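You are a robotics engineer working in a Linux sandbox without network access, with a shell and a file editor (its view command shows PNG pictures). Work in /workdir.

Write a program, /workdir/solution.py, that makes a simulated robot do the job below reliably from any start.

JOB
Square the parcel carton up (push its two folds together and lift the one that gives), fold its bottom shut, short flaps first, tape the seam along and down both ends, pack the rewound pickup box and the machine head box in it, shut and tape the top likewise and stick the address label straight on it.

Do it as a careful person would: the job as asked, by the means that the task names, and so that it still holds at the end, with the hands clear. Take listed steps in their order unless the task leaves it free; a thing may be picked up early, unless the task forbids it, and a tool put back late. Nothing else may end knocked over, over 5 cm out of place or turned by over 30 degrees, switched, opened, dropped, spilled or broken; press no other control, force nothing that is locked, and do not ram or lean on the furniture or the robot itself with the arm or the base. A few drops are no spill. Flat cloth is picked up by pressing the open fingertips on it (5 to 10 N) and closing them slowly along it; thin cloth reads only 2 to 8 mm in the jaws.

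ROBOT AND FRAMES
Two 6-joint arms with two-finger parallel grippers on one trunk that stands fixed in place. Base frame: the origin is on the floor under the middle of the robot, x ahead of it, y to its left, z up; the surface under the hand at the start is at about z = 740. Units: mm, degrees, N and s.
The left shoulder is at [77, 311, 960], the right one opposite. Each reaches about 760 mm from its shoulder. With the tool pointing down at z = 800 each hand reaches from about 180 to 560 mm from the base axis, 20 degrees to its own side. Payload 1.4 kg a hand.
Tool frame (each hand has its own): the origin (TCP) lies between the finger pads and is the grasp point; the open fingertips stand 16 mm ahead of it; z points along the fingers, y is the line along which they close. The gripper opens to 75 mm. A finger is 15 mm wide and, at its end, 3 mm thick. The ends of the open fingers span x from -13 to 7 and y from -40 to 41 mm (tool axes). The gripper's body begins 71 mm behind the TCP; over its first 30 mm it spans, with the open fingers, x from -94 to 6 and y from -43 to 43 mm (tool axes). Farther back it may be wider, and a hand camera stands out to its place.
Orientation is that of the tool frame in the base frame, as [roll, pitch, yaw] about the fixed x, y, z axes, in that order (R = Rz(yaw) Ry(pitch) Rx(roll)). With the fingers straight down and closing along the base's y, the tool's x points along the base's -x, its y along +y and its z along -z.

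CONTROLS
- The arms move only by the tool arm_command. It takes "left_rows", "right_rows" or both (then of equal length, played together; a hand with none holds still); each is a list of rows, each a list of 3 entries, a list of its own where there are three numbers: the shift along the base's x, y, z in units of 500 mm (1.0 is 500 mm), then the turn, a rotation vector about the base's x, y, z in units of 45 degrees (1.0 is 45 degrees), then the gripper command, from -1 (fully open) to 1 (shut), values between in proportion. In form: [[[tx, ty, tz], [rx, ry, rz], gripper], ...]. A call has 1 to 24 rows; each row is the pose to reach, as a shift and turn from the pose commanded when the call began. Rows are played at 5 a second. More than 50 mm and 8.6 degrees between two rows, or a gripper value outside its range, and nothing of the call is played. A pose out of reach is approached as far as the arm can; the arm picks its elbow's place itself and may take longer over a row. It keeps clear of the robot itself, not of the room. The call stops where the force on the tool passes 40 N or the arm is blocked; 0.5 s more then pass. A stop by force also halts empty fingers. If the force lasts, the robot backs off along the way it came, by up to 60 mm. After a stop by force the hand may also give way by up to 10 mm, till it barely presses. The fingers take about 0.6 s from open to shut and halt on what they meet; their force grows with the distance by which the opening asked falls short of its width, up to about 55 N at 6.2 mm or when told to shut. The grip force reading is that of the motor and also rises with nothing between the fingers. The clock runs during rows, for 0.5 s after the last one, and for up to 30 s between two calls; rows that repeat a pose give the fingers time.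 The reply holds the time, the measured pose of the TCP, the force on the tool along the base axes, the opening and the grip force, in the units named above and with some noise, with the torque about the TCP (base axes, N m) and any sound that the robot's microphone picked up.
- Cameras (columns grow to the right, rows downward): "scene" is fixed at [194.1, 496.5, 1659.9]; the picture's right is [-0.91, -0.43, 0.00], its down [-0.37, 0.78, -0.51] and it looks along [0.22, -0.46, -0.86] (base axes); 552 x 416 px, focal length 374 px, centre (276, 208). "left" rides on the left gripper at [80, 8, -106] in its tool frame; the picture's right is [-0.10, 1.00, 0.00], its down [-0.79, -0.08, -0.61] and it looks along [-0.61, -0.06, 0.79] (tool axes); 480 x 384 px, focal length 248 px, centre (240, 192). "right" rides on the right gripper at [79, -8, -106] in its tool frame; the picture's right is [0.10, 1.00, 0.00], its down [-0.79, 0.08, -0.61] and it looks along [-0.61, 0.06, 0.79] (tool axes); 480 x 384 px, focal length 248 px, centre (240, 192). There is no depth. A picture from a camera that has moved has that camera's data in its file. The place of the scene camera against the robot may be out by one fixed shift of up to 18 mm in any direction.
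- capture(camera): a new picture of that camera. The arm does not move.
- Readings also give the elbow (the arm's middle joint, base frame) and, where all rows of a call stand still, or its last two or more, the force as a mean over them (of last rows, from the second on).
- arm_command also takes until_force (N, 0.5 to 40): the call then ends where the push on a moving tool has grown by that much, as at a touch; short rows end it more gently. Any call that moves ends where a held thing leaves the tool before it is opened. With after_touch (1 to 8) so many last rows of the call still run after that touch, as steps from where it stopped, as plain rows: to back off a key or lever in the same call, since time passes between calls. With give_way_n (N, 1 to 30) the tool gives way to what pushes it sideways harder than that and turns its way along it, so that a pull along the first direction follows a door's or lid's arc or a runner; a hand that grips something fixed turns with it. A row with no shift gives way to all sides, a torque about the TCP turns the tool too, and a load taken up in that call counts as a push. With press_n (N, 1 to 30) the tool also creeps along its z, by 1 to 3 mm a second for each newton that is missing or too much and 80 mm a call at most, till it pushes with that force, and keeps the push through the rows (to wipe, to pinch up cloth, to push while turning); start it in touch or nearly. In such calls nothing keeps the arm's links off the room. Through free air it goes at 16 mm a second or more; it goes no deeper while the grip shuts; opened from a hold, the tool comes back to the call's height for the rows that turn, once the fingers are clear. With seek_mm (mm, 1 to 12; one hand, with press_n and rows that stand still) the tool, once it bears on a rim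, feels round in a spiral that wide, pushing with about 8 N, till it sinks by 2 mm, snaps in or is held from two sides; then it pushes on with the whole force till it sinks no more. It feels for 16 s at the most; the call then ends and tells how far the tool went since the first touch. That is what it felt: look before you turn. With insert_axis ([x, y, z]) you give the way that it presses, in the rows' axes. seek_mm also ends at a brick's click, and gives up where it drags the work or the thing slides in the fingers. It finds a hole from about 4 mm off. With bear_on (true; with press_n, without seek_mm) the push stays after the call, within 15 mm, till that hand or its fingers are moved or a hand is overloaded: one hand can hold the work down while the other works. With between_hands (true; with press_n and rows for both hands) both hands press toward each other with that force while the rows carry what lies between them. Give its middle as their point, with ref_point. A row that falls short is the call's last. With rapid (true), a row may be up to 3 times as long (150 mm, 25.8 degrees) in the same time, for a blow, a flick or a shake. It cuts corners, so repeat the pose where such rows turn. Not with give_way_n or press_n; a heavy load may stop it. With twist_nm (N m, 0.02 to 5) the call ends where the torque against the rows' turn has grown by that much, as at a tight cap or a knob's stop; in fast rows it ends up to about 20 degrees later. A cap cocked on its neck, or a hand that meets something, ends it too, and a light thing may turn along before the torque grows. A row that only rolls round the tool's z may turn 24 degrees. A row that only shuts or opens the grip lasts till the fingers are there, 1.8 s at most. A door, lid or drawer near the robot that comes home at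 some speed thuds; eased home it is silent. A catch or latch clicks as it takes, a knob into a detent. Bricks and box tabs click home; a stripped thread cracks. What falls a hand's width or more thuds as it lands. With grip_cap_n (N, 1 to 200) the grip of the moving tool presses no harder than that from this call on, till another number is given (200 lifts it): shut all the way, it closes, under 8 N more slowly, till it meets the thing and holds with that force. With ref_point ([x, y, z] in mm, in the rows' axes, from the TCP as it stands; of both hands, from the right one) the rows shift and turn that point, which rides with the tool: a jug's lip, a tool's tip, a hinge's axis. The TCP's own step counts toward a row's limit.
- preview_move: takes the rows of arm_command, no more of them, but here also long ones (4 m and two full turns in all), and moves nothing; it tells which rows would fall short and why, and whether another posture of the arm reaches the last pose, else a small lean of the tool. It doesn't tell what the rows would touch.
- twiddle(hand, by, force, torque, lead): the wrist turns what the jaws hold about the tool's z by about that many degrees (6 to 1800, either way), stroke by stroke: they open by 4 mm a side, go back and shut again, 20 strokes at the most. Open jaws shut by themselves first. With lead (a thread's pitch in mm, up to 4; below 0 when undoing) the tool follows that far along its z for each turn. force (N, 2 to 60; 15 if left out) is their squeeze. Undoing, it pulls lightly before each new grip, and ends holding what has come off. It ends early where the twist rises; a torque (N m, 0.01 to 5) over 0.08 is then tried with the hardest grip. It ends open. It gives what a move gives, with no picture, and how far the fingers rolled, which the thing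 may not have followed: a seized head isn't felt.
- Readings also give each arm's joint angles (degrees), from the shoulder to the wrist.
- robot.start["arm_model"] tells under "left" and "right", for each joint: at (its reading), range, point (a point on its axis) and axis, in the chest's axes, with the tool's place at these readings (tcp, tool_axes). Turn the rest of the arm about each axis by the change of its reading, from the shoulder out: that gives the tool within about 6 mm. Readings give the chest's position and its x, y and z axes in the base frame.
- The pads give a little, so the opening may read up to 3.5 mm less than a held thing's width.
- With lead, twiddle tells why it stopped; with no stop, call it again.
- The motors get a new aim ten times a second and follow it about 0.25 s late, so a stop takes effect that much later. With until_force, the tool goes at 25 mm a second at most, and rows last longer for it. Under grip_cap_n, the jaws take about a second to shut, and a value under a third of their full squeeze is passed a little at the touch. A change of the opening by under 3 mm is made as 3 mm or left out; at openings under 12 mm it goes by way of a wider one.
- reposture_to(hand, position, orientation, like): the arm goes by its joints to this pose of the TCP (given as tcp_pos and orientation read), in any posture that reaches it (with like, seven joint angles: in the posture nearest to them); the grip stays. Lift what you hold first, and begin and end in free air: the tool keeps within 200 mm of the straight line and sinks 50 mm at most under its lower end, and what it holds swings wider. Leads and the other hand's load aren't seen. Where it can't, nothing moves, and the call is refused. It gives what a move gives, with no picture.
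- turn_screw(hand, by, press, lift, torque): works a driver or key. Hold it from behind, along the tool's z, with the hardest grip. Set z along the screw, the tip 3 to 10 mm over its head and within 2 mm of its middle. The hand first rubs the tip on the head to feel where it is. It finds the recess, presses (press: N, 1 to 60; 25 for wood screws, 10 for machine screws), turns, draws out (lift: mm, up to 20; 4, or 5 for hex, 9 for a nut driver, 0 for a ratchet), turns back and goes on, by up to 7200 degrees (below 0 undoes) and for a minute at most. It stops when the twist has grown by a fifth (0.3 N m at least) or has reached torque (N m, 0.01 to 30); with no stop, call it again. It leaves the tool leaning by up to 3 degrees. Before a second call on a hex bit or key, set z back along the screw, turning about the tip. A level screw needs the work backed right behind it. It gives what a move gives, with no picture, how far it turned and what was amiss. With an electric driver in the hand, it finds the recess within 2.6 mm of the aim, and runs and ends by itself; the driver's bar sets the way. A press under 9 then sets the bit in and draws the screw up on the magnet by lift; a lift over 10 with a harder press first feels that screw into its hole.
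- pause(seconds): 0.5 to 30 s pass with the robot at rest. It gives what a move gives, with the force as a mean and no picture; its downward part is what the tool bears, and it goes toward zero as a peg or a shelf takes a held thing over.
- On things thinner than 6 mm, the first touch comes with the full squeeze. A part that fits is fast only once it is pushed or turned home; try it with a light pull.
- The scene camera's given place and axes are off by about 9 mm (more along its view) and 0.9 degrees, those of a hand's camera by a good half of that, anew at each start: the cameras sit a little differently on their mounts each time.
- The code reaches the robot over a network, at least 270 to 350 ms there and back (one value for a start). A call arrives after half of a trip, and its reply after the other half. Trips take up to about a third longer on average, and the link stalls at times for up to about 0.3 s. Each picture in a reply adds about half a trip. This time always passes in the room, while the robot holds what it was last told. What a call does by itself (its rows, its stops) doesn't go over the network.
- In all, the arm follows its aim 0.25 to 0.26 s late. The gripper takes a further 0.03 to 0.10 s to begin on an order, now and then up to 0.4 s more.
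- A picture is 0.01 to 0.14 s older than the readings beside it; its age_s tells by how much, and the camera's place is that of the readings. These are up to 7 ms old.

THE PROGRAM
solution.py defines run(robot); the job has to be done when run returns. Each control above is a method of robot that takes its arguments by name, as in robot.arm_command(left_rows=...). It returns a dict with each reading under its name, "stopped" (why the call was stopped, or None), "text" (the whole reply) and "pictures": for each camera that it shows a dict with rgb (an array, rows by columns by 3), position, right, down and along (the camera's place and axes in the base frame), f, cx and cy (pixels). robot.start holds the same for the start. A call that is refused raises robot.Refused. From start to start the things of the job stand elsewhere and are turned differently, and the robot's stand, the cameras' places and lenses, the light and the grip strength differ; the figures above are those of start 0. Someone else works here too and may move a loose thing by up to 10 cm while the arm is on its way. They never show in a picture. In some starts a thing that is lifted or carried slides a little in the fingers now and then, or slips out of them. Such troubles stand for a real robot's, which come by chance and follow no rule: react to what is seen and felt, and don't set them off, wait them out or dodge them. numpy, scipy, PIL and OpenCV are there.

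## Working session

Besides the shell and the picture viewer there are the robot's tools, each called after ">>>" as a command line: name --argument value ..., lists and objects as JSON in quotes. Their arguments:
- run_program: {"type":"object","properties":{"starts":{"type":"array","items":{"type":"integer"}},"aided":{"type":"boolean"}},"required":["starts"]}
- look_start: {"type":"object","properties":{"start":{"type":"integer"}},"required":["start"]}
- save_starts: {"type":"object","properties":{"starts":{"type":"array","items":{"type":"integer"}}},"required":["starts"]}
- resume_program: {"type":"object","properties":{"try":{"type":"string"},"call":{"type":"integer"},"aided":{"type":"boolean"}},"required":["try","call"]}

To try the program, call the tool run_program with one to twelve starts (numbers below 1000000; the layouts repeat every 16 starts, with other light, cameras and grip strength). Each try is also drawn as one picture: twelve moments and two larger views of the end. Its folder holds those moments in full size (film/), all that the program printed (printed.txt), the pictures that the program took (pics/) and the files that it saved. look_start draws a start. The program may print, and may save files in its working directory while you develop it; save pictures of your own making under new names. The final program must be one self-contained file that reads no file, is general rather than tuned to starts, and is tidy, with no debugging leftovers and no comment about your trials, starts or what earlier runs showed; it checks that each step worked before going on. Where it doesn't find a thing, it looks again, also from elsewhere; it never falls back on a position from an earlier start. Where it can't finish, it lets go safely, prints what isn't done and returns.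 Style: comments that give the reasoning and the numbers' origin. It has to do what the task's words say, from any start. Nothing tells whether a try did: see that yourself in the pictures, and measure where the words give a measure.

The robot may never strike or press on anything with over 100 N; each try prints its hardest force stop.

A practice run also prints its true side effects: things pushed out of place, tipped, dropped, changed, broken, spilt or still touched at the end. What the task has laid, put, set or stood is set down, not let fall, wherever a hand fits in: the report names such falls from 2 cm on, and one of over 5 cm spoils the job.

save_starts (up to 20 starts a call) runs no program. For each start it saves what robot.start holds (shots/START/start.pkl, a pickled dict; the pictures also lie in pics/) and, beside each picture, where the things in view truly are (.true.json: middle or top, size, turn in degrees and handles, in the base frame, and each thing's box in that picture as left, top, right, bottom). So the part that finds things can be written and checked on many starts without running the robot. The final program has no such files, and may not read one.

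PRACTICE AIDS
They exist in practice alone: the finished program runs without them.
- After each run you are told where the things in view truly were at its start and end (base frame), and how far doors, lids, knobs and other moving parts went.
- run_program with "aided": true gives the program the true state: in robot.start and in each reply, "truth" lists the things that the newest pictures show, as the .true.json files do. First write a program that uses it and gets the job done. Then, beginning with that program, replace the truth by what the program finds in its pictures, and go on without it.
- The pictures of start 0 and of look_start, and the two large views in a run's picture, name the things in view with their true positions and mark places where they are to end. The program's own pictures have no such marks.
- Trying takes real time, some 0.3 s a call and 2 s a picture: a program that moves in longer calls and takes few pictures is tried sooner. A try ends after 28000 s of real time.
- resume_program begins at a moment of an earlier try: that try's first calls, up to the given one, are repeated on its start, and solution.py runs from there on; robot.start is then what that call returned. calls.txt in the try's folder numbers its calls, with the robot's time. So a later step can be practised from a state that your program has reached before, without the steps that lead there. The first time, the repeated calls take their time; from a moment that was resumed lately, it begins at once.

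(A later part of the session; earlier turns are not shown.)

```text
truly, at the start (base frame, mm): rewound pickup box middle [594.0, 130.0, 772.0], turned 28.0 degrees; parcel carton inside top [512.0, -234.0, 818.0], turned -112.0 degrees; machine head box middle [635.0, 50.0, 769.0], turned 28.0 degrees; address label middle [752.0, 162.0, 827.0], turned -62.0 degrees; parcel carton front bottom flap middle [471.0, -217.0, 742.0], turned to 0.0 degrees (shut 90.0, open 0.0); parcel carton back bottom flap middle [415.0, -356.0, 751.0], turned to 0.0 degrees (shut 90.0, open 0.0); parcel carton left bottom flap middle [488.0, -186.0, 748.0], turned to 0.0 degrees (shut 90.0, open 0.0); parcel carton right bottom flap middle [405.0, -390.0, 744.0], turned to -0.0 degrees (shut 90.0, open 0.0); parcel carton back wall middle [497.0, -389.0, 751.0], turned to 178.0 degrees (shut 90.0, open 0.0); parcel carton left wall middle [567.0, -218.0, 748.0], turned to 2.0 degrees (shut 90.0, open 0.0); parcel carton right wall middle [484.0, -422.0, 744.0], turned to 2.0 degrees (shut 90.0, open 0.0); parcel carton left top flap middle [645.0, -250.0, 748.0], turned to 0.0 degrees (shut 90.0, open 0.0); parcel carton front top flap middle [636.0, -284.0, 742.0], turned to 0.0 degrees (shut 90.0, open 0.0); parcel carton back top flap middle [580.0, -423.0, 751.0], turned to 0.0 degrees (shut 90.0, open 0.0); parcel carton right top flap middle [563.0, -454.0, 744.0], turned to -0.0 degrees (shut 90.0, open 0.0)
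truly, at the end (base frame, mm): parcel carton middle [431.0, -198.0, 866.0], turned -49.0 degrees; rewound pickup box middle [594.0, 130.0, 772.0], turned 28.0 degrees; parcel carton inside top [489.0, -147.0, 911.0], turned -49.0 degrees; machine head box middle [635.0, 50.0, 769.0], turned 28.0 degrees; address label middle [752.0, 162.0, 827.0], turned -62.0 degrees; parcel carton left bottom flap middle [427.0, -78.0, 951.0], turned to 1.4 degrees (shut 90.0, open 0.0); parcel carton back bottom flap middle [565.0, -129.0, 955.0], turned to 5.4 degrees (shut 90.0, open 0.0); parcel carton left wall middle [426.0, -78.0, 866.0], turned to 76.0 degrees (shut 90.0, open 0.0); parcel carton back wall middle [568.0, -127.0, 866.0], turned to 104.0 degrees (shut 90.0, open 0.0); parcel carton front bottom flap middle [431.0, -198.0, 955.0], turned to 0.1 degrees (shut 90.0, open 0.0); parcel carton left top flap middle [426.0, -77.0, 781.0], turned to -1.3 degrees (shut 90.0, open 0.0); parcel carton right bottom flap middle [573.0, -248.0, 951.0], turned to -1.4 degrees (shut 90.0, open 0.0); parcel carton back top flap middle [565.0, -130.0, 778.0], turned to 5.8 degrees (shut 90.0, open 0.0); parcel carton right wall middle [573.0, -247.0, 866.0], turned to 76.0 degrees (shut 90.0, open 0.0); parcel carton front top flap middle [432.0, -197.0, 778.0], turned to 0.9 degrees (shut 90.0, open 0.0); parcel carton right top flap middle [572.0, -246.0, 781.0], turned to 1.1 degrees (shut 90.0, open 0.0)
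truly, parts that move: parcel carton front bottom flap turns from 90 (shut) to 0 (open) degrees: 0 at the start, 0 to 0.1 on the way, 0.1 at the end; parcel carton back bottom flap turns from 90 (shut) to 0 (open) degrees: 0 at the start, -10.5 to 18.9 on the way, 5.4 at the end; parcel carton left bottom flap turns from 90 (shut) to 0 (open) degrees: 0 at the start, 0 to 3 on the way, 1.4 at the end; parcel carton right bottom flap turns from 90 (shut) to 0 (open) degrees: -0 at the start, -3.1 to -0 on the way, -1.4 at the end; parcel carton back wall turns from 90 (shut) to 0 (open) degrees: 178 at the start, 57 to 178 on the way, 104 at the end; parcel carton left wall turns from 90 (shut) to 0 (open) degrees: 2 at the start, 2 to 123 on the way, 76 at the end; parcel carton right wall turns from 90 (shut) to 0 (open) degrees: 2 at the start, 2 to 123 on the way, 76 at the end; parcel carton left top flap turns from 90 (shut) to 0 (open) degrees: 0 at the start, -1.3 to 0.4 on the way, -1.3 at the end
failed in left1

start 9: the program ran to its end; ended at 180 s after 99 calls; force stops 0; side effects: none; picture: runs/076_start9/film.png
truly, at the start (base frame, mm): parcel carton middle [551.0, -177.0, 742.0], turned -94.0 degrees; rewound pickup box middle [479.0, 205.0, 772.0], turned -15.0 degrees; parcel carton inside top [506.0, -174.0, 818.0], turned -94.0 degrees; machine head box middle [455.0, 118.0, 769.0], turned -15.0 degrees; address label middle [617.0, 121.0, 827.0], turned -105.0 degrees; parcel carton left bottom flap middle [468.0, -136.0, 748.0], turned to 0.0 degrees (shut 90.0, open 0.0); parcel carton front bottom flap middle [462.0, -171.0, 742.0], turned to 0.0 degrees (shut 90.0, open 0.0); parcel carton back bottom flap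 middle [452.0, -320.0, 751.0], turned to 0.0 degrees (shut 90.0, open 0.0); parcel carton left wall middle [553.0, -141.0, 748.0], turned to 2.0 degrees (shut 90.0, open 0.0); parcel carton back wall middle [541.0, -326.0, 751.0], turned to 178.0 degrees (shut 90.0, open 0.0); parcel carton left top flap middle [638.0, -147.0, 748.0], turned to 0.0 degrees (shut 90.0, open 0.0); parcel carton front top flap middle [639.0, -182.0, 742.0], turned to 0.0 degrees (shut 90.0, open 0.0)
truly, at the end (base frame, mm): parcel carton middle [576.0, -149.0, 742.0], turned -87.0 degrees; rewound pickup box middle [479.0, 205.0, 772.0], turned -15.0 degrees; parcel carton inside top [532.0, -152.0, 819.0], turned -87.0 degrees; machine head box middle [455.0, 118.0, 769.0], turned -15.0 degrees; address label middle [617.0, 121.0, 827.0], turned -105.0 degrees; parcel carton left bottom flap middle [489.0, -119.0, 748.0], turned to 0.3 degrees (shut 90.0, open 0.0); parcel carton left wall middle [574.0, -114.0, 748.0], turned to 2.0 degrees (shut 90.0, open 0.0); parcel carton front bottom flap middle [487.0, -154.0, 742.0], turned to -0.1 degrees (shut 90.0, open 0.0); parcel carton left top flap middle [659.0, -110.0, 748.0], turned to 0.3 degrees (shut 90.0, open 0.0); olive work board middle [552.0, 138.0, 746.0], turned -105.0 degrees; parcel carton front top flap middle [665.0, -144.0, 742.0], turned to -0.0 degrees (shut 90.0, open 0.0); label feeder middle [642.0, 114.0, 789.0], turned -105.0 degrees; parcel carton back wall middle [584.0, -299.0, 751.0], turned to 178.0 degrees (shut 90.0, open 0.0); parcel carton back bottom flap middle [496.0, -304.0, 751.0], turned to 0.5 degrees (shut 90.0, open 0.0); parcel carton back top flap middle [673.0, -294.0, 751.0], turned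 to 0.5 degrees (shut 90.0, open 0.0); red tape gun middle [502.0, -596.0, 769.0], turned 30.0 degrees
truly, parts that move: parcel carton left bottom flap turns from 90 (shut) to 0 (open) degrees: 0 at the start, 0 to 0.3 on the way, 0.3 at the end; parcel carton front bottom flap turns from 90 (shut) to 0 (open) degrees: 0 at the start, -0.3 to 0 on the way, -0.1 at the end; parcel carton back bottom flap turns from 90 (shut) to 0 (open) degrees: 0 at the start, 0 to 0.7 on the way, 0.5 at the end; parcel carton left wall turns from 90 (shut) to 0 (open) degrees: 2 at the start, 2 to 2.1 on the way, 2 at the end; parcel carton back wall turns from 90 (shut) to 0 (open) degrees: 178 at the start, 177.9 to 178 on the way, 178 at the end; parcel carton left top flap turns from 90 (shut) to 0 (open) degrees: 0 at the start, 0 to 0.3 on the way, 0.3 at the end; parcel carton front top flap turns from 90 (shut) to 0 (open) degrees: 0 at the start, -0.2 to 0 on the way, -0 at the end; parcel carton back top flap turns from 90 (shut) to 0 (open) degrees: 0 at the start, 0 to 0.5 on the way, 0.5 at the end
failed in square

start 10: the program ran to its end; ended at 180 s after 100 calls; force stops 0; side effects: none; picture: runs/076_start10/film.png
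truly, at the start (base frame, mm): rewound pickup box middle [610.0, 256.0, 772.0], turned -147.0 degrees; parcel carton inside top [360.0, -75.0, 818.0], turned -86.0 degrees; machine head box middle [561.0, 332.0, 769.0], turned -147.0 degrees; address label middle [456.0, 210.0, 827.0], turned 123.0 degrees; parcel carton left bottom flap middle [317.0, -43.0, 748.0], turned to 0.0 degrees (shut 90.0, open 0.0); parcel carton front bottom flap middle [316.0, -78.0, 742.0], turned to 0.0 degrees (shut 90.0, open 0.0); parcel carton back bottom flap middle [327.0, -228.0, 751.0], turned to 0.0 degrees (shut 90.0, open 0.0); parcel carton left wall middle [402.0, -36.0, 748.0], turned to 2.0 degrees (shut 90.0, open 0.0); parcel carton right bottom flap middle [334.0, -262.0, 744.0], turned to -0.0 degrees (shut 90.0, open 0.0); parcel carton back wall middle [416.0, -221.0, 751.0], turned to 178.0 degrees (shut 90.0, open 0.0); parcel carton right wall middle [419.0, -256.0, 744.0], turned to 2.0 degrees (shut 90.0, open 0.0); parcel carton left top flap middle [486.0, -30.0, 748.0], turned to 0.0 degrees (shut 90.0, open 0.0); parcel carton front top flap middle [493.0, -65.0, 742.0], turned to 0.0 degrees (shut 90.0, open 0.0); parcel carton back top flap middle [504.0, -214.0, 751.0], turned to 0.0 degrees (shut 90.0, open 0.0); parcel carton right top flap middle [503.0, -249.0, 744.0], turned to -0.0 degrees (shut 90.0, open 0.0); label feeder middle [434.0, 195.0, 789.0], turned 123.0 degrees
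truly, at the end (base frame, mm): parcel carton middle [404.0, -52.0, 742.0], turned -83.0 degrees; rewound pickup box middle [610.0, 256.0, 772.0], turned -147.0 degrees; parcel carton inside top [360.0, -58.0, 819.0], turned -83.0 degrees; machine head box middle [561.0, 332.0, 769.0], turned -147.0 degrees; address label middle [456.0, 210.0, 827.0], turned 123.0 degrees; label feeder middle [434.0, 196.0, 789.0], turned 123.0 degrees; olive work board middle [512.0, 246.0, 746.0], turned 123.0 degrees; red tape gun middle [369.0, -531.0, 769.0], turned 18.0 degrees; parcel carton left bottom flap middle [315.0, -23.0, 771.0], turned to 0.0 degrees (shut 90.0, open 0.0); parcel carton left wall middle [400.0, -13.0, 771.0], turned to 19.7 degrees (shut 90.0, open 0.0); parcel carton left top flap middle [484.0, -3.0, 770.0], turned to 1.0 degrees (shut 90.0, open 0.0); parcel carton right bottom flap middle [342.0, -242.0, 767.0], turned to -0.1 degrees (shut 90.0, open 0.0); parcel carton front bottom flap middle [316.0, -63.0, 742.0], turned to -0.0 degrees (shut 90.0, open 0.0); parcel carton back bottom flap middle [333.0, -203.0, 796.0], turned to 0.0 degrees (shut 90.0, open 0.0); parcel carton front top flap middle [493.0, -42.0, 742.0], turned to 0.2 degrees (shut 90.0, open 0.0)
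truly, parts that move: parcel carton left bottom flap turns from 90 (shut) to 0 (open) degrees: 0 at the start, 0 to 0 on the way, 0 at the end; parcel carton front bottom flap turns from 90 (shut) to 0 (open) degrees: 0 at the start, 0 to 0 on the way, -0 at the end; parcel carton back bottom flap turns from 90 (shut) to 0 (open) degrees: 0 at the start, 0 to 0 on the way, 0 at the end; parcel carton left wall turns from 90 (shut) to 0 (open) degrees: 2 at the start, 2 to 67 on the way, 19.7 at the end; parcel carton right bottom flap turns from 90 (shut) to 0 (open) degrees: -0 at the start, -0.1 to -0 on the way, -0.1 at the end; parcel carton back wall turns from 90 (shut) to 0 (open) degrees: 178 at the start, 113 to 178 on the way, 160.3 at the end; parcel carton right wall turns from 90 (shut) to 0 (open) degrees: 2 at the start, 2 to 67 on the way, 19.7 at the end; parcel carton left top flap turns from 90 (shut) to 0 (open) degrees: 0 at the start, 0 to 6.1 on the way, 1 at the end
failed in find1

start 11: the program ran to its end; ended at 186 s after 103 calls; force stops 0; side effects: none; picture: runs/076_start11/film.png
truly, at the start (base frame, mm): rewound pickup box middle [510.0, 299.0, 772.0], turned -98.0 degrees; parcel carton inside top [420.0, -112.0, 818.0], turned -110.0 degrees; machine head box middle [421.0, 311.0, 769.0], turned -98.0 degrees; address label middle [445.0, 152.0, 827.0], turned 172.0 degrees; parcel carton front bottom flap middle [378.0, -97.0, 742.0], turned to 0.0 degrees (shut 90.0, open 0.0); parcel carton left bottom flap middle [394.0, -65.0, 748.0], turned to 0.0 degrees (shut 90.0, open 0.0); parcel carton back bottom flap middle [327.0, -238.0, 751.0], turned to 0.0 degrees (shut 90.0, open 0.0); parcel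 carton left wall middle [474.0, -94.0, 748.0], turned to 2.0 degrees (shut 90.0, open 0.0); parcel carton back wall middle [410.0, -268.0, 751.0], turned to 178.0 degrees (shut 90.0, open 0.0); label feeder middle [441.0, 126.0, 789.0], turned 172.0 degrees; parcel carton left top flap middle [553.0, -124.0, 748.0], turned to 0.0 degrees (shut 90.0, open 0.0); parcel carton front top flap middle [545.0, -158.0, 742.0], turned to 0.0 degrees (shut 90.0, open 0.0); parcel carton back top flap middle [494.0, -299.0, 751.0], turned to 0.0 degrees (shut 90.0, open 0.0); olive work board middle [454.0, 218.0, 746.0], turned 172.0 degrees
truly, at the end (base frame, mm): parcel carton middle [493.0, -83.0, 742.0], turned -108.0 degrees; rewound pickup box middle [510.0, 300.0, 772.0], turned -98.0 degrees; parcel carton inside top [450.0, -69.0, 819.0], turned -108.0 degrees; machine head box middle [421.0, 312.0, 769.0], turned -98.0 degrees; address label middle [445.0, 153.0, 827.0], turned 172.0 degrees; label feeder middle [441.0, 127.0, 789.0], turned 172.0 degrees; olive work board middle [454.0, 219.0, 746.0], turned 172.0 degrees; parcel carton right bottom flap middle [354.0, -232.0, 744.0], turned to -0.3 degrees (shut 90.0, open 0.0); parcel carton right wall middle [435.0, -259.0, 744.0], turned to 2.0 degrees (shut 90.0, open 0.0); red tape gun middle [411.0, -567.0, 769.0], turned 23.0 degrees; parcel carton back bottom flap middle [362.0, -197.0, 751.0], turned to 0.7 degrees (shut 90.0, open 0.0); parcel carton back wall middle [446.0, -225.0, 751.0], turned to 178.0 degrees (shut 90.0, open 0.0); parcel carton back top flap middle [530.0, -253.0, 751.0], turned to 0.4 degrees (shut 90.0, open 0.0); parcel carton left bottom flap middle [423.0, -23.0, 748.0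], turned to 0.5 degrees (shut 90.0, open 0.0); parcel carton front bottom flap middle [408.0, -55.0, 742.0], turned to -0.2 degrees (shut 90.0, open 0.0); parcel carton left wall middle [504.0, -49.0, 748.0], turned to 2.0 degrees (shut 90.0, open 0.0)
truly, parts that move: parcel carton front bottom flap turns from 90 (shut) to 0 (open) degrees: 0 at the start, -1 to 0 on the way, -0.2 at the end; parcel carton left bottom flap turns from 90 (shut) to 0 (open) degrees: 0 at the start, 0 to 1.4 on the way, 0.5 at the end; parcel carton back bottom flap turns from 90 (shut) to 0 (open) degrees: 0 at the start, 0 to 0.7 on the way, 0.7 at the end; parcel carton left wall turns from 90 (shut) to 0 (open) degrees: 2 at the start, 2 to 2.5 on the way, 2 at the end; parcel carton back wall turns from 90 (shut) to 0 (open) degrees: 178 at the start, 177.5 to 178 on the way, 178 at the end; parcel carton left top flap turns from 90 (shut) to 0 (open) degrees: 0 at the start, 0 to 0 on the way, 0 at the end; parcel carton front top flap turns from 90 (shut) to 0 (open) degrees: 0 at the start, 0 to 0 on the way, -0 at the end; parcel carton back top flap turns from 90 (shut) to 0 (open) degrees: 0 at the start, 0 to 0.4 on the way, 0.4 at the end
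failed in find1

start 13: the program ran to its end; ended at 204 s after 112 calls; force stops 0; side effects: none; picture: runs/076_start13/film.png
truly, at the start (base frame, mm): parcel carton middle [493.0, -21.0, 742.0], turned -90.0 degrees; rewound pickup box middle [606.0, 382.0, 772.0], turned -90.0 degrees; parcel carton inside top [448.0, -21.0, 818.0], turned -90.0 degrees; machine head box middle [516.0, 382.0, 769.0], turned -90.0 degrees; address label middle [561.0, 227.0, 827.0], turned 180.0 degrees; parcel carton front bottom flap middle [404.0, -21.0, 742.0], turned to 0.0 degrees (shut 90.0, open 0.0); parcel carton left bottom flap middle [408.0, 15.0, 748.0], turned to 0.0 degrees (shut 90.0, open 0.0); parcel carton back bottom flap middle [404.0, -170.0, 751.0], turned to 0.0 degrees (shut 90.0, open 0.0); parcel carton left wall middle [493.0, 14.0, 748.0], turned to 2.0 degrees (shut 90.0, open 0.0); parcel carton back wall middle [493.0, -171.0, 751.0], turned to 178.0 degrees (shut 90.0, open 0.0); parcel carton left top flap middle [578.0, 14.0, 748.0], turned to 0.0 degrees (shut 90.0, open 0.0); parcel carton front top flap middle [582.0, -21.0, 742.0], turned to 0.0 degrees (shut 90.0, open 0.0); parcel carton back top flap middle [582.0, -171.0, 751.0], turned to 0.0 degrees (shut 90.0, open 0.0); label feeder middle [561.0, 201.0, 789.0], turned 180.0 degrees
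truly, at the end (base frame, mm): parcel carton middle [471.0, 15.0, 742.0], turned -94.0 degrees; rewound pickup box middle [607.0, 383.0, 772.0], turned -90.0 degrees; parcel carton inside top [426.0, 18.0, 818.0], turned -94.0 degrees; machine head box middle [517.0, 384.0, 769.0], turned -90.0 degrees; address label middle [561.0, 229.0, 827.0], turned 180.0 degrees; parcel carton back bottom flap middle [373.0, -121.0, 796.0], turned to 0.0 degrees (shut 90.0, open 0.0); parcel carton right bottom flap middle [375.0, -161.0, 767.0], turned to -0.1 degrees (shut 90.0, open 0.0); parcel carton back wall middle [462.0, -126.0, 796.0], turned to 160.3 degrees (shut 90.0, open 0.0); parcel carton right wall middle [459.0, -166.0, 767.0], turned to 19.7 degrees (shut 90.0, open 0.0); parcel carton left bottom flap middle [389.0, 60.0, 770.0], turned to 1.1 degrees (shut 90.0, open 0.0); label feeder middle [561.0, 203.0, 789.0], turned 180.0 degrees; parcel carton back top flap middle [551.0, -132.0, 796.0], turned to 0.4 degrees (shut 90.0, open 0.0); parcel carton right top flap middle [544.0, -172.0, 767.0], turned to -0.1 degrees (shut 90.0, open 0.0); parcel carton left wall middle [473.0, 55.0, 771.0], turned to 19.7 degrees (shut 90.0, open 0.0); parcel carton front bottom flap middle [382.0, 20.0, 742.0], turned to 0.1 degrees (shut 90.0, open 0.0); olive work board middle [562.0, 296.0, 746.0], turned 180.0 degrees
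truly, parts that move: parcel carton front bottom flap turns from 90 (shut) to 0 (open) degrees: 0 at the start, 0 to 0.1 on the way, 0.1 at the end; parcel carton left bottom flap turns from 90 (shut) to 0 (open) degrees: 0 at the start, 0 to 4.9 on the way, 1.1 at the end; parcel carton back bottom flap turns from 90 (shut) to 0 (open) degrees: 0 at the start, 0 to 0 on the way, 0 at the end; parcel carton left wall turns from 90 (shut) to 0 (open) degrees: 2 at the start, 2 to 72.2 on the way, 19.7 at the end; parcel carton back wall turns from 90 (shut) to 0 (open) degrees: 178 at the start, 107.8 to 178 on the way, 160.3 at the end; parcel carton left top flap turns from 90 (shut) to 0 (open) degrees: 0 at the start, 0 to 0.4 on the way, 0.2 at the end; parcel carton front top flap turns from 90 (shut) to 0 (open) degrees: 0 at the start, 0 to 0.1 on the way, 0.1 at the end; parcel carton back top flap turns from 90 (shut) to 0 (open) degrees: 0 at the start, 0 to 0.5 on the way, 0.4 at the end
failed in find1

start 15: the program ran to its end; ended at 162 s after 92 calls; force stops 0; side effects: none; picture: runs/076_start15/film.png
truly, at the start (base frame, mm): parcel carton middle [468.0, -90.0, 742.0], turned -68.0 degrees; rewound pickup box middle [516.0, 191.0, 772.0], turned 80.0 degrees; parcel carton inside top [427.0, -107.0, 818.0], turned -68.0 degrees; machine head box middle [604.0, 175.0, 769.0], turned 80.0 degrees; address label middle [588.0, 335.0, 827.0], turned -10.0 degrees; parcel carton left bottom flap middle [376.0, -89.0, 748.0], turned to 0.0 degrees (shut 90.0, open 0.0); parcel carton front bottom flap middle [386.0, -123.0, 742.0], turned to 0.0 degrees (shut 90.0, open 0.0); parcel carton left wall middle [455.0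, -57.0, 748.0], turned to 2.0 degrees (shut 90.0, open 0.0); parcel carton back bottom flap middle [442.0, -262.0, 751.0], turned to 0.0 degrees (shut 90.0, open 0.0); parcel carton left top flap middle [533.0, -25.0, 748.0], turned to 0.0 degrees (shut 90.0, open 0.0); parcel carton front top flap middle [550.0, -57.0, 742.0], turned to 0.0 degrees (shut 90.0, open 0.0); parcel carton back wall middle [524.0, -229.0, 751.0], turned to 178.0 degrees (shut 90.0, open 0.0); label feeder middle [593.0, 361.0, 789.0], turned -10.0 degrees; parcel carton back top flap middle [606.0, -195.0, 751.0], turned to 0.0 degrees (shut 90.0, open 0.0)
truly, at the end (base frame, mm): parcel carton middle [494.0, -54.0, 742.0], turned -53.0 degrees; rewound pickup box middle [516.0, 191.0, 772.0], turned 80.0 degrees; parcel carton inside top [458.0, -80.0, 819.0], turned -53.0 degrees; machine head box middle [604.0, 175.0, 769.0], turned 80.0 degrees; address label middle [588.0, 335.0, 827.0], turned -10.0 degrees; parcel carton left wall middle [473.0, -25.0, 748.0], turned to 2.0 degrees (shut 90.0, open 0.0); parcel carton left bottom flap middle [405.0, -76.0, 748.0], turned to 0.3 degrees (shut 90.0, open 0.0); parcel carton front bottom flap middle [423.0, -107.0, 742.0], turned to -0.1 degrees (shut 90.0, open 0.0); parcel carton left top flap middle [541.0, 25.0, 748.0], turned to 0.3 degrees (shut 90.0, open 0.0); parcel carton front top flap middle [565.0, 0.0, 742.0], turned to 0.1 degrees (shut 90.0, open 0.0); parcel carton back wall middle [584.0, -174.0, 751.0], turned to 178.0 degrees (shut 90.0, open 0.0); parcel carton back bottom flap middle [512.0, -227.0, 751.0], turned to 0.5 degrees (shut 90.0, open 0.0); parcel carton back top flap middle [655.0, -120.0, 751.0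], turned to 0.5 degrees (shut 90.0, open 0.0); olive work board middle [576.0, 270.0, 746.0], turned -10.0 degrees; red tape gun middle [470.0, -527.0, 769.0], turned 29.0 degrees; carton leaflet middle [833.0, 0.0, 873.0], turned -86.0 degrees
truly, parts that move: parcel carton left bottom flap turns from 90 (shut) to 0 (open) degrees: 0 at the start, 0 to 0.3 on the way, 0.3 at the end; parcel carton front bottom flap turns from 90 (shut) to 0 (open) degrees: 0 at the start, -0.1 to 0 on the way, -0.1 at the end; parcel carton left wall turns from 90 (shut) to 0 (open) degrees: 2 at the start, 2 to 2 on the way, 2 at the end; parcel carton back bottom flap turns from 90 (shut) to 0 (open) degrees: 0 at the start, 0 to 0.5 on the way, 0.5 at the end; parcel carton left top flap turns from 90 (shut) to 0 (open) degrees: 0 at the start, 0 to 0.3 on the way, 0.3 at the end; parcel carton front top flap turns from 90 (shut) to 0 (open) degrees: 0 at the start, 0 to 0.1 on the way, 0.1 at the end; parcel carton back wall turns from 90 (shut) to 0 (open) degrees: 178 at the start, 178 to 178 on the way, 178 at the end; parcel carton back top flap turns from 90 (shut) to 0 (open) degrees: 0 at the start, 0 to 0.5 on the way, 0.5 at the end
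failed in square
```

```bash
cd /workdir; for k in 7 9 11 1 0; do echo "## $k"; sed -n '/== square/,/== stand1/p' runs/076_start$k/log.txt | grep -v -e parking -e '^ *\(File\|~\|\^\|try\|self\|raise\|return\|(\|Trace\)' | cut -c1-150 | sed 's/in\[.*\] y/y/; s/ t[0-9]* / /'; done
```

```text
## 7
== square call 64 real 177
   plan left pushing (36, 0, -90, -10) 41
   plan right pushing (24, -6, 90, -30) 22
#73 closing 738 741 l:e[-2 3 -2]F[0 -1 -4]o0 r:e[0 -2 1]F[-0 0 -4]o0 |  y-76 t0
#75 closing 8 -0.9 l:e[0 1 0]F[0 -1 -3]o0 r:e[-3 -1 -3]F[0 -0 1]o0 |  y-76 t0
#76 closing 8 -0.1 l:e[0 1 0]F[0 -1 -3]o0 r:e[-2 -3 -3]F[0 0 1]o0 |  y-76 t0
#77 closing 7 0.4 l:e[0 1 0]F[0 -1 -3]o0 r:e[-1 -3 -3]F[0 0 1]o0 |  y-77 t0
#78 closing 7 0.3 l:e[0 1 0]F[0 -1 -3]o0 r:e[-1 -4 -3]F[0 0 0]o0 |  y-78 t0
#79 closing 7 -1.2 l:e[0 1 0]F[0 -1 -3]o0 r:e[-1 -4 -4]F[0 0 1]o0 |  y-79 t0
#80 closing 1 -1.3 l:e[0 1 0]F[0 -1 -3]o0 r:e[2 -11 -5]F[-0 1 1]o0 |  y-78 t0
#81 closing 362 3.8 l:e[-0 -0 1]F[1 -4 -3]o0 r:e[-1 -1 -1]F[-1 4 0]o0 |  y-78 t1
#82 closing 359 0.8 l:e[-1 1 1]F[2 -9 -4]o0 r:e[-3 -0 -1]F[-2 8 0]o0 |  y-78 t0
#83 closing 357 -1.2 l:e[0 1 2]F[3 -12 -4]o0 r:e[-3 -2 -2]F[-2 10 1]o0 |  y-79 t0
#84 closing 356 -1.2 l:e[3 0 2]F[3 -14 -3]o0 r:e[-3 -4 -3]F[-2 11 1]o0 |  y-79 t0
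#85 pushed |  y-79 t0
#87 lifted l:e[5 -1 2]F[3 -14 -3]o0 r:e[-1 -8 3]F[-2 11 0]o0 |  y-79 t8
#89 closer 9 l:e[4 1 1]F[2 -9 -3]o0 r:e[3 -14 5]F[-2 12 -1]o0 |  y-79 t12
  #91 ! stopped in row 12 (right hand): the arm was blocked; the commanded pose is now the measured one stops so far: 1 stopped in row 12 (right hand)
orkdir/job.py", line 312, in both
                      'right': self.line('right', right, step, turn)})
job.Trouble: stopped in row 12 (right hand): the arm was blocked; the commanded pose is now the measured one

## 9
== square call 69 real 187
   plan left pushing (24, -18, -90, -30) 22
   plan right pushing (6, -6, 90, -30) 24
#78 closing 744 740 l:e[-1 1 4]F[1 -1 -6]o0 r:e[-1 -0 -0]F[0 -0 -4]o0 |  y-94 t0
#80 closing 10 -1.4 l:e[0 0 1]F[0 -0 -3]o0 r:e[-2 -0 -5]F[0 -0 1]o0 |  y-94 t0
#81 closing 8 0.7 l:e[0 0 1]F[0 -0 -3]o0 r:e[-2 -2 -4]F[0 0 1]o0 |  y-94 t0
#82 closing 9 0.4 l:e[0 0 1]F[0 -0 -3]o0 r:e[-2 -2 -3]F[0 -0 1]o0 |  y-95 t0
#83 closing 7 0.5 l:e[0 0 1]F[0 -0 -3]o0 r:e[-2 -2 -3]F[0 0 1]o0 |  y-95 t0
#84 closing 1 0.4 l:e[0 0 1]F[0 -0 -3]o0 r:e[-2 -9 -3]F[1 1 1]o0 |  y-95 t0
#85 closing 363 0.8 l:e[-1 -0 2]F[0 -4 -4]o0 r:e[-2 -0 -2]F[0 4 1]o0 |  y-95 t0
#86 closing 358 1.7 l:e[-1 0 2]F[0 -8 -4]o0 r:e[-2 1 -1]F[1 8 0]o0 |  y-95 t0
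#87 closing 357 1.3 l:e[-1 1 3]F[0 -11 -4]o0 r:e[-1 -1 0]F[1 10 -0]o0 |  y-95 t0
#88 closing 357 1.1 l:e[-1 2 3]F[0 -11 -3]o0 r:e[-0 -2 1]F[1 10 -0]o0 |  y-95 t0
#89 pushed |  y-95 t0
#91 lifted l:e[-1 2 3]F[0 -11 -3]o0 r:e[5 -5 4]F[0 10 1]o0 |  y-94 t7
#93 closer 9 l:e[-1 3 2]F[0 -10 -4]o0 r:e[5 -12 6]F[0 11 0]o0 |  y-94 t12
#96 closing (114, 18, 3, 2) l:e[1 9 1]F[0 -4 -5]o0 r:e[25 -121 46]F[-0 21 -11]o0 |  y-89 t29
  #97 ! stopped in row 2 (right hand): the arm was blocked; the commanded pose is now the measured one stops so far: 1 stopped in row 2 (right hand): 
workdir/job.py", line 312, in both
                      'right': self.line('right', right, step, turn)})
job.Trouble: stopped in row 2 (right hand): the arm was blocked; the commanded pose is now the measured one

## 11
== square call 66 real 178
   plan left pushing (6, -12, -90, -10) 9
   plan right pushing (36, 0, 90, -30) 21
#75 closing 744 738 l:e[0 2 4]F[0 -1 -5]o0 r:e[1 -4 -1]F[0 1 -4]o0 |  y-110 t0
#77 closing 10 -2.6 l:e[-1 -1 0]F[0 -0 -3]o0 r:e[-2 0 -3]F[0 -0 1]o0 |  y-110 t0
#78 closing 9 -1.2 l:e[-1 -1 0]F[0 -0 -3]o0 r:e[-2 -1 -3]F[0 -0 1]o0 |  y-110 t0
#79 closing 7 -0.1 l:e[-1 -1 0]F[0 -0 -3]o0 r:e[-3 -2 -3]F[0 0 1]o0 |  y-112 t0
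#80 closing 6 -0.3 l:e[-1 -1 0]F[0 -0 -3]o0 r:e[-2 -5 -3]F[1 1 0]o0 |  y-112 t0
#81 closing 1 -1.0 l:e[-1 -0 0]F[0 -0 -3]o0 r:e[-4 -11 -4]F[1 3 -1]o0 |  y-112 t0
#82 closing 370 2.1 l:e[-2 -2 0]F[-1 -4 -3]o0 r:e[-1 -2 -1]F[2 4 0]o0 |  y-112 t0
#83 closing 366 2.0 l:e[-1 0 1]F[-3 -7 -3]o0 r:e[-1 -0 -0]F[3 8 -0]o0 |  y-112 t0
#84 closing 364 1.4 l:e[-0 1 2]F[-3 -9 -3]o0 r:e[-2 0 1]F[5 12 -1]o0 |  y-112 t0
#85 closing 363 4.4 l:e[4 9 1]F[-3 -10 -2]o0 r:e[-1 8 4]F[5 14 -1]o0 |  y-113 t1
#86 pushed |  y-113 t1
#88 lifted l:e[5 10 1]F[-3 -10 -2]o0 r:e[-1 6 8]F[5 13 -1]o0 |  y-113 t8
#90 closer 8 l:e[5 11 1]F[-4 -10 -4]o0 r:e[0 -3 4]F[4 10 -1]o0 |  y-112 t12
#93 closing (114, 18, 3, 2) l:e[16 42 -1]F[-3 -8 -4]o0 r:e[16 -85 -11]F[5 23 -8]o0 |  y-105 t18
#94 closing (120, 26, 3, 2) l:e[16 44 -1]F[-3 -9 -4]o0 r:e[20 -94 -11]F[5 24 -9]o0 |  y-103 t17
#95 overbent |  y-103 t17
== find1 call 97 real 279
   found [469 -156 818] az 72 off [35 49 0] shear 2.0  y-108 t0
    if s.shear<40: raise Trouble('flat')
job.Trouble: flat

## 1
== square call 66 real 185
   plan left pushing (12, -6, -90, 30) 19
   plan right pushing (18, 0, 90, -30) 24
#75 closing 746 739 l:e[1 1 6]F[0 -1 -6]o0 r:e[-1 -2 -1]F[0 0 -4]o0 |  y-83 t0
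#77 closing 8 0.4 l:e[-1 -1 1]F[0 -0 -3]o0 r:e[-2 -1 -2]F[0 0 1]o0 |  y-83 t0
#78 closing 6 0.9 l:e[-0 0 0]F[0 -0 -3]o0 r:e[-1 -4 -2]F[0 1 0]o0 |  y-84 t0
#79 closing 8 -0.2 l:e[-0 0 1]F[0 -0 -3]o0 r:e[-1 -4 -2]F[0 1 1]o0 |  y-85 t0
#80 closing 7 -0.2 l:e[-0 0 0]F[0 -0 -3]o0 r:e[-2 -4 -2]F[0 1 1]o0 |  y-86 t0
#81 closing 3 -0.2 l:e[-0 0 0]F[0 -0 -3]o0 r:e[1 -8 -2]F[0 1 1]o0 |  y-86 t0
#82 closing 365 3.7 l:e[-2 -1 1]F[1 -4 -3]o0 r:e[-1 -1 1]F[-0 4 -1]o0 |  y-86 t0
#83 closing 362 2.8 l:e[-3 0 2]F[1 -8 -4]o0 r:e[-1 -0 3]F[-1 8 -1]o0 |  y-87 t0
#84 closing 360 1.2 l:e[-2 1 2]F[1 -9 -3]o0 r:e[-5 -1 3]F[-0 10 -2]o0 |  y-88 t0
#85 closing 359 1.0 l:e[-1 2 2]F[1 -9 -3]o0 r:e[-6 -1 4]F[-0 10 -2]o0 |  y-88 t0
#86 pushed |  y-88 t0
#88 lifted l:e[-0 2 2]F[1 -9 -3]o0 r:e[-10 -2 3]F[0 10 0]o0 | lW=15 y-89 t1
#90 closer 26 l:e[-0 2 2]F[1 -9 -4]o0 r:e[-12 3 12]F[0 9 -3]o0 | lW=34 y-89 t0
#93 closing (114, 18, 3, 2) l:e[-2 21 0]F[1 -5 -6]o0 r:e[6 -28 14]F[-1 9 -10]o0 | lW=84 y-90 t0
#94 closing (120, 26, 3, 2) l:e[-2 26 0]F[2 -6 -6]o0 r:e[8 -28 21]F[-0 9 -14]o0 | lW=87 y-90 t0
#95 overbent | lW=87 y-90 t0
== find1 call 97 real 289
   found [405 -265 818] az 92 off [-6 25 0] shear 33.80000000000001 lW=34 y-88 t0
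    if s.shear<40: raise Trouble('flat')
job.Trouble: flat

## 0
== square call 71 real 188
   plan left pushing (12, -6, -90, -30) 8
   plan right pushing (36, 0, 90, -10) 41
#80 closing 743 742 l:e[-1 1 3]F[0 -0 -5]o0 r:e[1 -3 2]F[0 1 -5]o0 |  y-111 t0
#82 closing 7 -0.6 l:e[0 1 0]F[-0 -0 -3]o0 r:e[-2 -1 -2]F[1 0 -0]o0 |  y-111 t0
#83 closing 10 -0.5 l:e[0 1 0]F[-0 -0 -3]o0 r:e[-2 -1 -2]F[1 0 0]o0 |  y-111 t0
#84 closing 6 0.3 l:e[0 1 0]F[-0 -0 -3]o0 r:e[-2 -3 -2]F[1 1 -0]o0 |  y-110 t0
#85 closing 7 -1.4 l:e[0 1 0]F[-0 -0 -3]o0 r:e[-1 -4 -3]F[0 1 0]o0 |  y-105 t0
#86 closing 6 -0.6 l:e[0 1 0]F[-0 -0 -3]o0 r:e[0 -7 -3]F[0 1 -0]o0 |  y-103 t0
#87 closing 3 -1.6 l:e[0 1 0]F[-0 -0 -3]o0 r:e[4 -14 -4]F[0 3 -0]o0 |  y-102 t0
#88 closing 359 1.8 l:e[-2 -3 1]F[-1 -3 -3]o0 r:e[6 -4 -2]F[0 4 1]o0 |  y-102 t1
#89 closing 355 3.1 l:e[-1 -0 1]F[-3 -7 -3]o0 r:e[7 -3 0]F[2 8 0]o0 |  y-102 t1
#90 closing 353 2.1 l:e[-0 1 1]F[-3 -9 -3]o0 r:e[7 -4 1]F[3 12 -1]o0 |  y-102 t1
#91 closing 351 1.9 l:e[-0 4 1]F[-3 -10 -3]o0 r:e[12 -4 2]F[4 15 -0]o0 | lW=3 y-101 t0
#92 pushed | lW=3 y-101 t0
#94 lifted l:e[0 4 1]F[-3 -10 -3]o0 r:e[11 -6 7]F[4 15 -1]o0 | lW=3 y-101 t8
#96 closer 6 l:e[0 5 1]F[-3 -9 -4]o0 r:e[8 -15 1]F[3 12 -0]o0 | lW=3 y-101 t11
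#99 closing (114, 18, 3, 2) l:e[8 22 3]F[-1 -5 -5]o0 r:e[17 -62 1]F[4 18 -9]o0 | lW=65 y-94 t2
#100 closing (120, 26, 3, 2) l:e[8 23 3]F[-1 -5 -5]o0 r:e[15 -68 8]F[6 21 -14]o0 | lW=66 y-94 t2
#101 overbent | lW=66 y-94 t2
== find1 call 103 real 310
   found [443 -150 818] az 82 off [4 41 0] shear 37.80000000000001 lW=38 rB=-3 y-98 t30
    if s.shear<40: raise Trouble('flat')
job.Trouble: flat
```

```bash
cd /workdir; grep -h -e 'flat \[' runs/076_start{0,2,8,13}/log.txt;  for k in 5 8; do echo "## $k"; sed -n '/== find1/,$p' runs/076_start$k/log.txt | grep -v -e parking -e landing -e '^ *\(File\|~\|\^\|try\|self\|raise\|return\|(\|Trace\)' | cut -c1-150 | sed 's/in\[.*\] y/y/; s/ t[0-9]* / /'; done; grep -h MOVED runs/076*/log.txt;  grep -h 'confirm.*moved' runs/076*/log.txt
```

```text
   flat [468 -120 740] off [9 2 0] -111
   flat [415 -206 740] off [16 -8 0] -131
   flat [485 -212 740] off [15 5 0] -117
   flat [461 -17 740] off [9 4 0] -94
## 5
== find1 call 97 real 269
   plan right viewing (80, 380, 60) 24
   found [462 -189 818] az 90 off [-3 15 0] shear 53.0 lW=53 y-90 t0
== stand1 call 106 real 291
   plan right stand (0, -30, -1, 20, 8) 23
#115 pinched l:e[1 -1 -0]F[0 0 0]o75 r:e[-0 -1 -0]F[0 0 0]o3 | bB=-11 fT=4 lW=48 y-86 t9
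#117 hanging r:e[7 -3 19]F[0 0 -5]o2 | fT=5 lW=54 y-58 t63
#134 dragged r:e[3 -0 12]F[0 -1 -3]o2 | bB=5 lW=63 y-59 t89
== find2 call 136 real 393
   found [389 -129 866] az 122 off [29 -9 0] shear 62.5 bB=5 lW=62 y-58 t90
== place1 call 142 real 408
   plan right dragging ('near', 0, -1) 5
#151 dragged l:e[1 -1 0]F[0 0 -0]o75 r:e[-1 -0 3]F[0 1 -2]o2 | bB=5 fB=3 lW=61 y-59 t90
   found [355 -129 866] az 121 off [-5 -9 0] shear 61.2 bB=5 lW=61 y-59 t90
== open1 call 158 real 443
== left1 call 158 real 443
   plan right camming (-14, 0, 6, 0) 21
#166 folding 55 l:e[0 -0 0]F[0 0 -0]o75 r:e[-23 35 45]F[5 -3 -14]o0 | bB=5 bT=4 lB=4 lW=64 y-59 t90
#168 folding up r:e[1 3 1]F[0 -0 -0]o0 | bB=5 lW=62 y-59 t90
#170 folding 90 r:e[5 46 66]F[5 1 -23]o0 | bB=5 bT=17 lB=4 lW=64 rT=-5 y-59 t93
#172 folded left r:e[-4 7 -6]F[0 -3 -0]o0 | bB=5 bT=5 lB=-120 lW=68 y-59 t90
== findl1 call 173 real 491
   found [408 -267 866] az 125 off [53 -138 0] shear 64.9 bB=5 bT=5 lB=-64 lW=65 y-55 t90
== right1 call 178 real 503
   plan right camming (-22, -15, 30, -30) 16
#186 folding 55 l:e[0 -0 0]F[0 0 -0]o75 r:e[32 -18 54]F[-2 3 -10]o0 | bB=4 bT=10 lB=-64 lW=54 rT=-3 y-47 t91
#188 folding up r:e[3 0 1]F[-1 0 0]o0 | bB=4 bT=6 lB=-63 lW=55 y-46 t90
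#190 folding 90 r:e[48 -2 71]F[1 0 -13]o0 | bB=4 bT=11 lB=-63 lW=53 rT=-4 y-46 t97
  #191 ! stopped in row 6 (right hand): the arm was blocked (hand on something outside); the commanded pose is now the measured one stops so far: 1 st
job.Trouble: stopped in row 6 (right hand): the arm was blocked (hand on something outside); the commanded pose is now the measured one

## 8
== find1 call 107 real 318
   found [457 -247 818] az 65 off [-3 7 0] shear 65.1 lW=65 y-115 t0
== stand1 call 113 real 336
   plan right stand (25, -15, -1, 20, 8) 24
#122 pinched l:e[1 -1 -0]F[-0 0 0]o75 r:e[-1 -1 1]F[-0 0 -0]o3 | bB=-10 fT=4 lW=63 y-115 t6
#124 hanging r:e[5 -0 12]F[1 -1 -3]o2 | bB=4 lW=68 y-53 t60
#135 dragged r:e[2 0 7]F[-0 -1 -1]o3 | bB=12 lW=77 y-52 t90
== find2 call 137 real 415
   found [473 -124 866] az 130 off [24 -4 0] shear 75.8 bB=6 lW=76 y-50 t90
== place1 call 144 real 436
== open1 call 144 real 436
== left1 call 144 real 436
   plan right camming (-14, 0, 18, -20) 23
#152 folding 55 l:e[1 -1 0]F[0 0 -0]o75 r:e[-10 18 29]F[2 -0 -10]o0 | bB=6 bT=4 lB=3 lW=77 y-50 t90
#154 folding up r:e[1 -0 -4]F[-0 -1 1]o0 | bB=6 lW=74 y-50 t90
#156 folding 90 r:e[13 27 55]F[3 1 -15]o0 | bB=5 bT=18 lW=92 y-50 t92
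  #157 ! stopped in row 6 (right hand): the arm was blocked (hand on something outside); the commanded pose is now the measured one stops so far: 1 st
job.Trouble: stopped in row 6 (right hand): the arm was blocked (hand on something outside); the commanded pose is now the measured one
```

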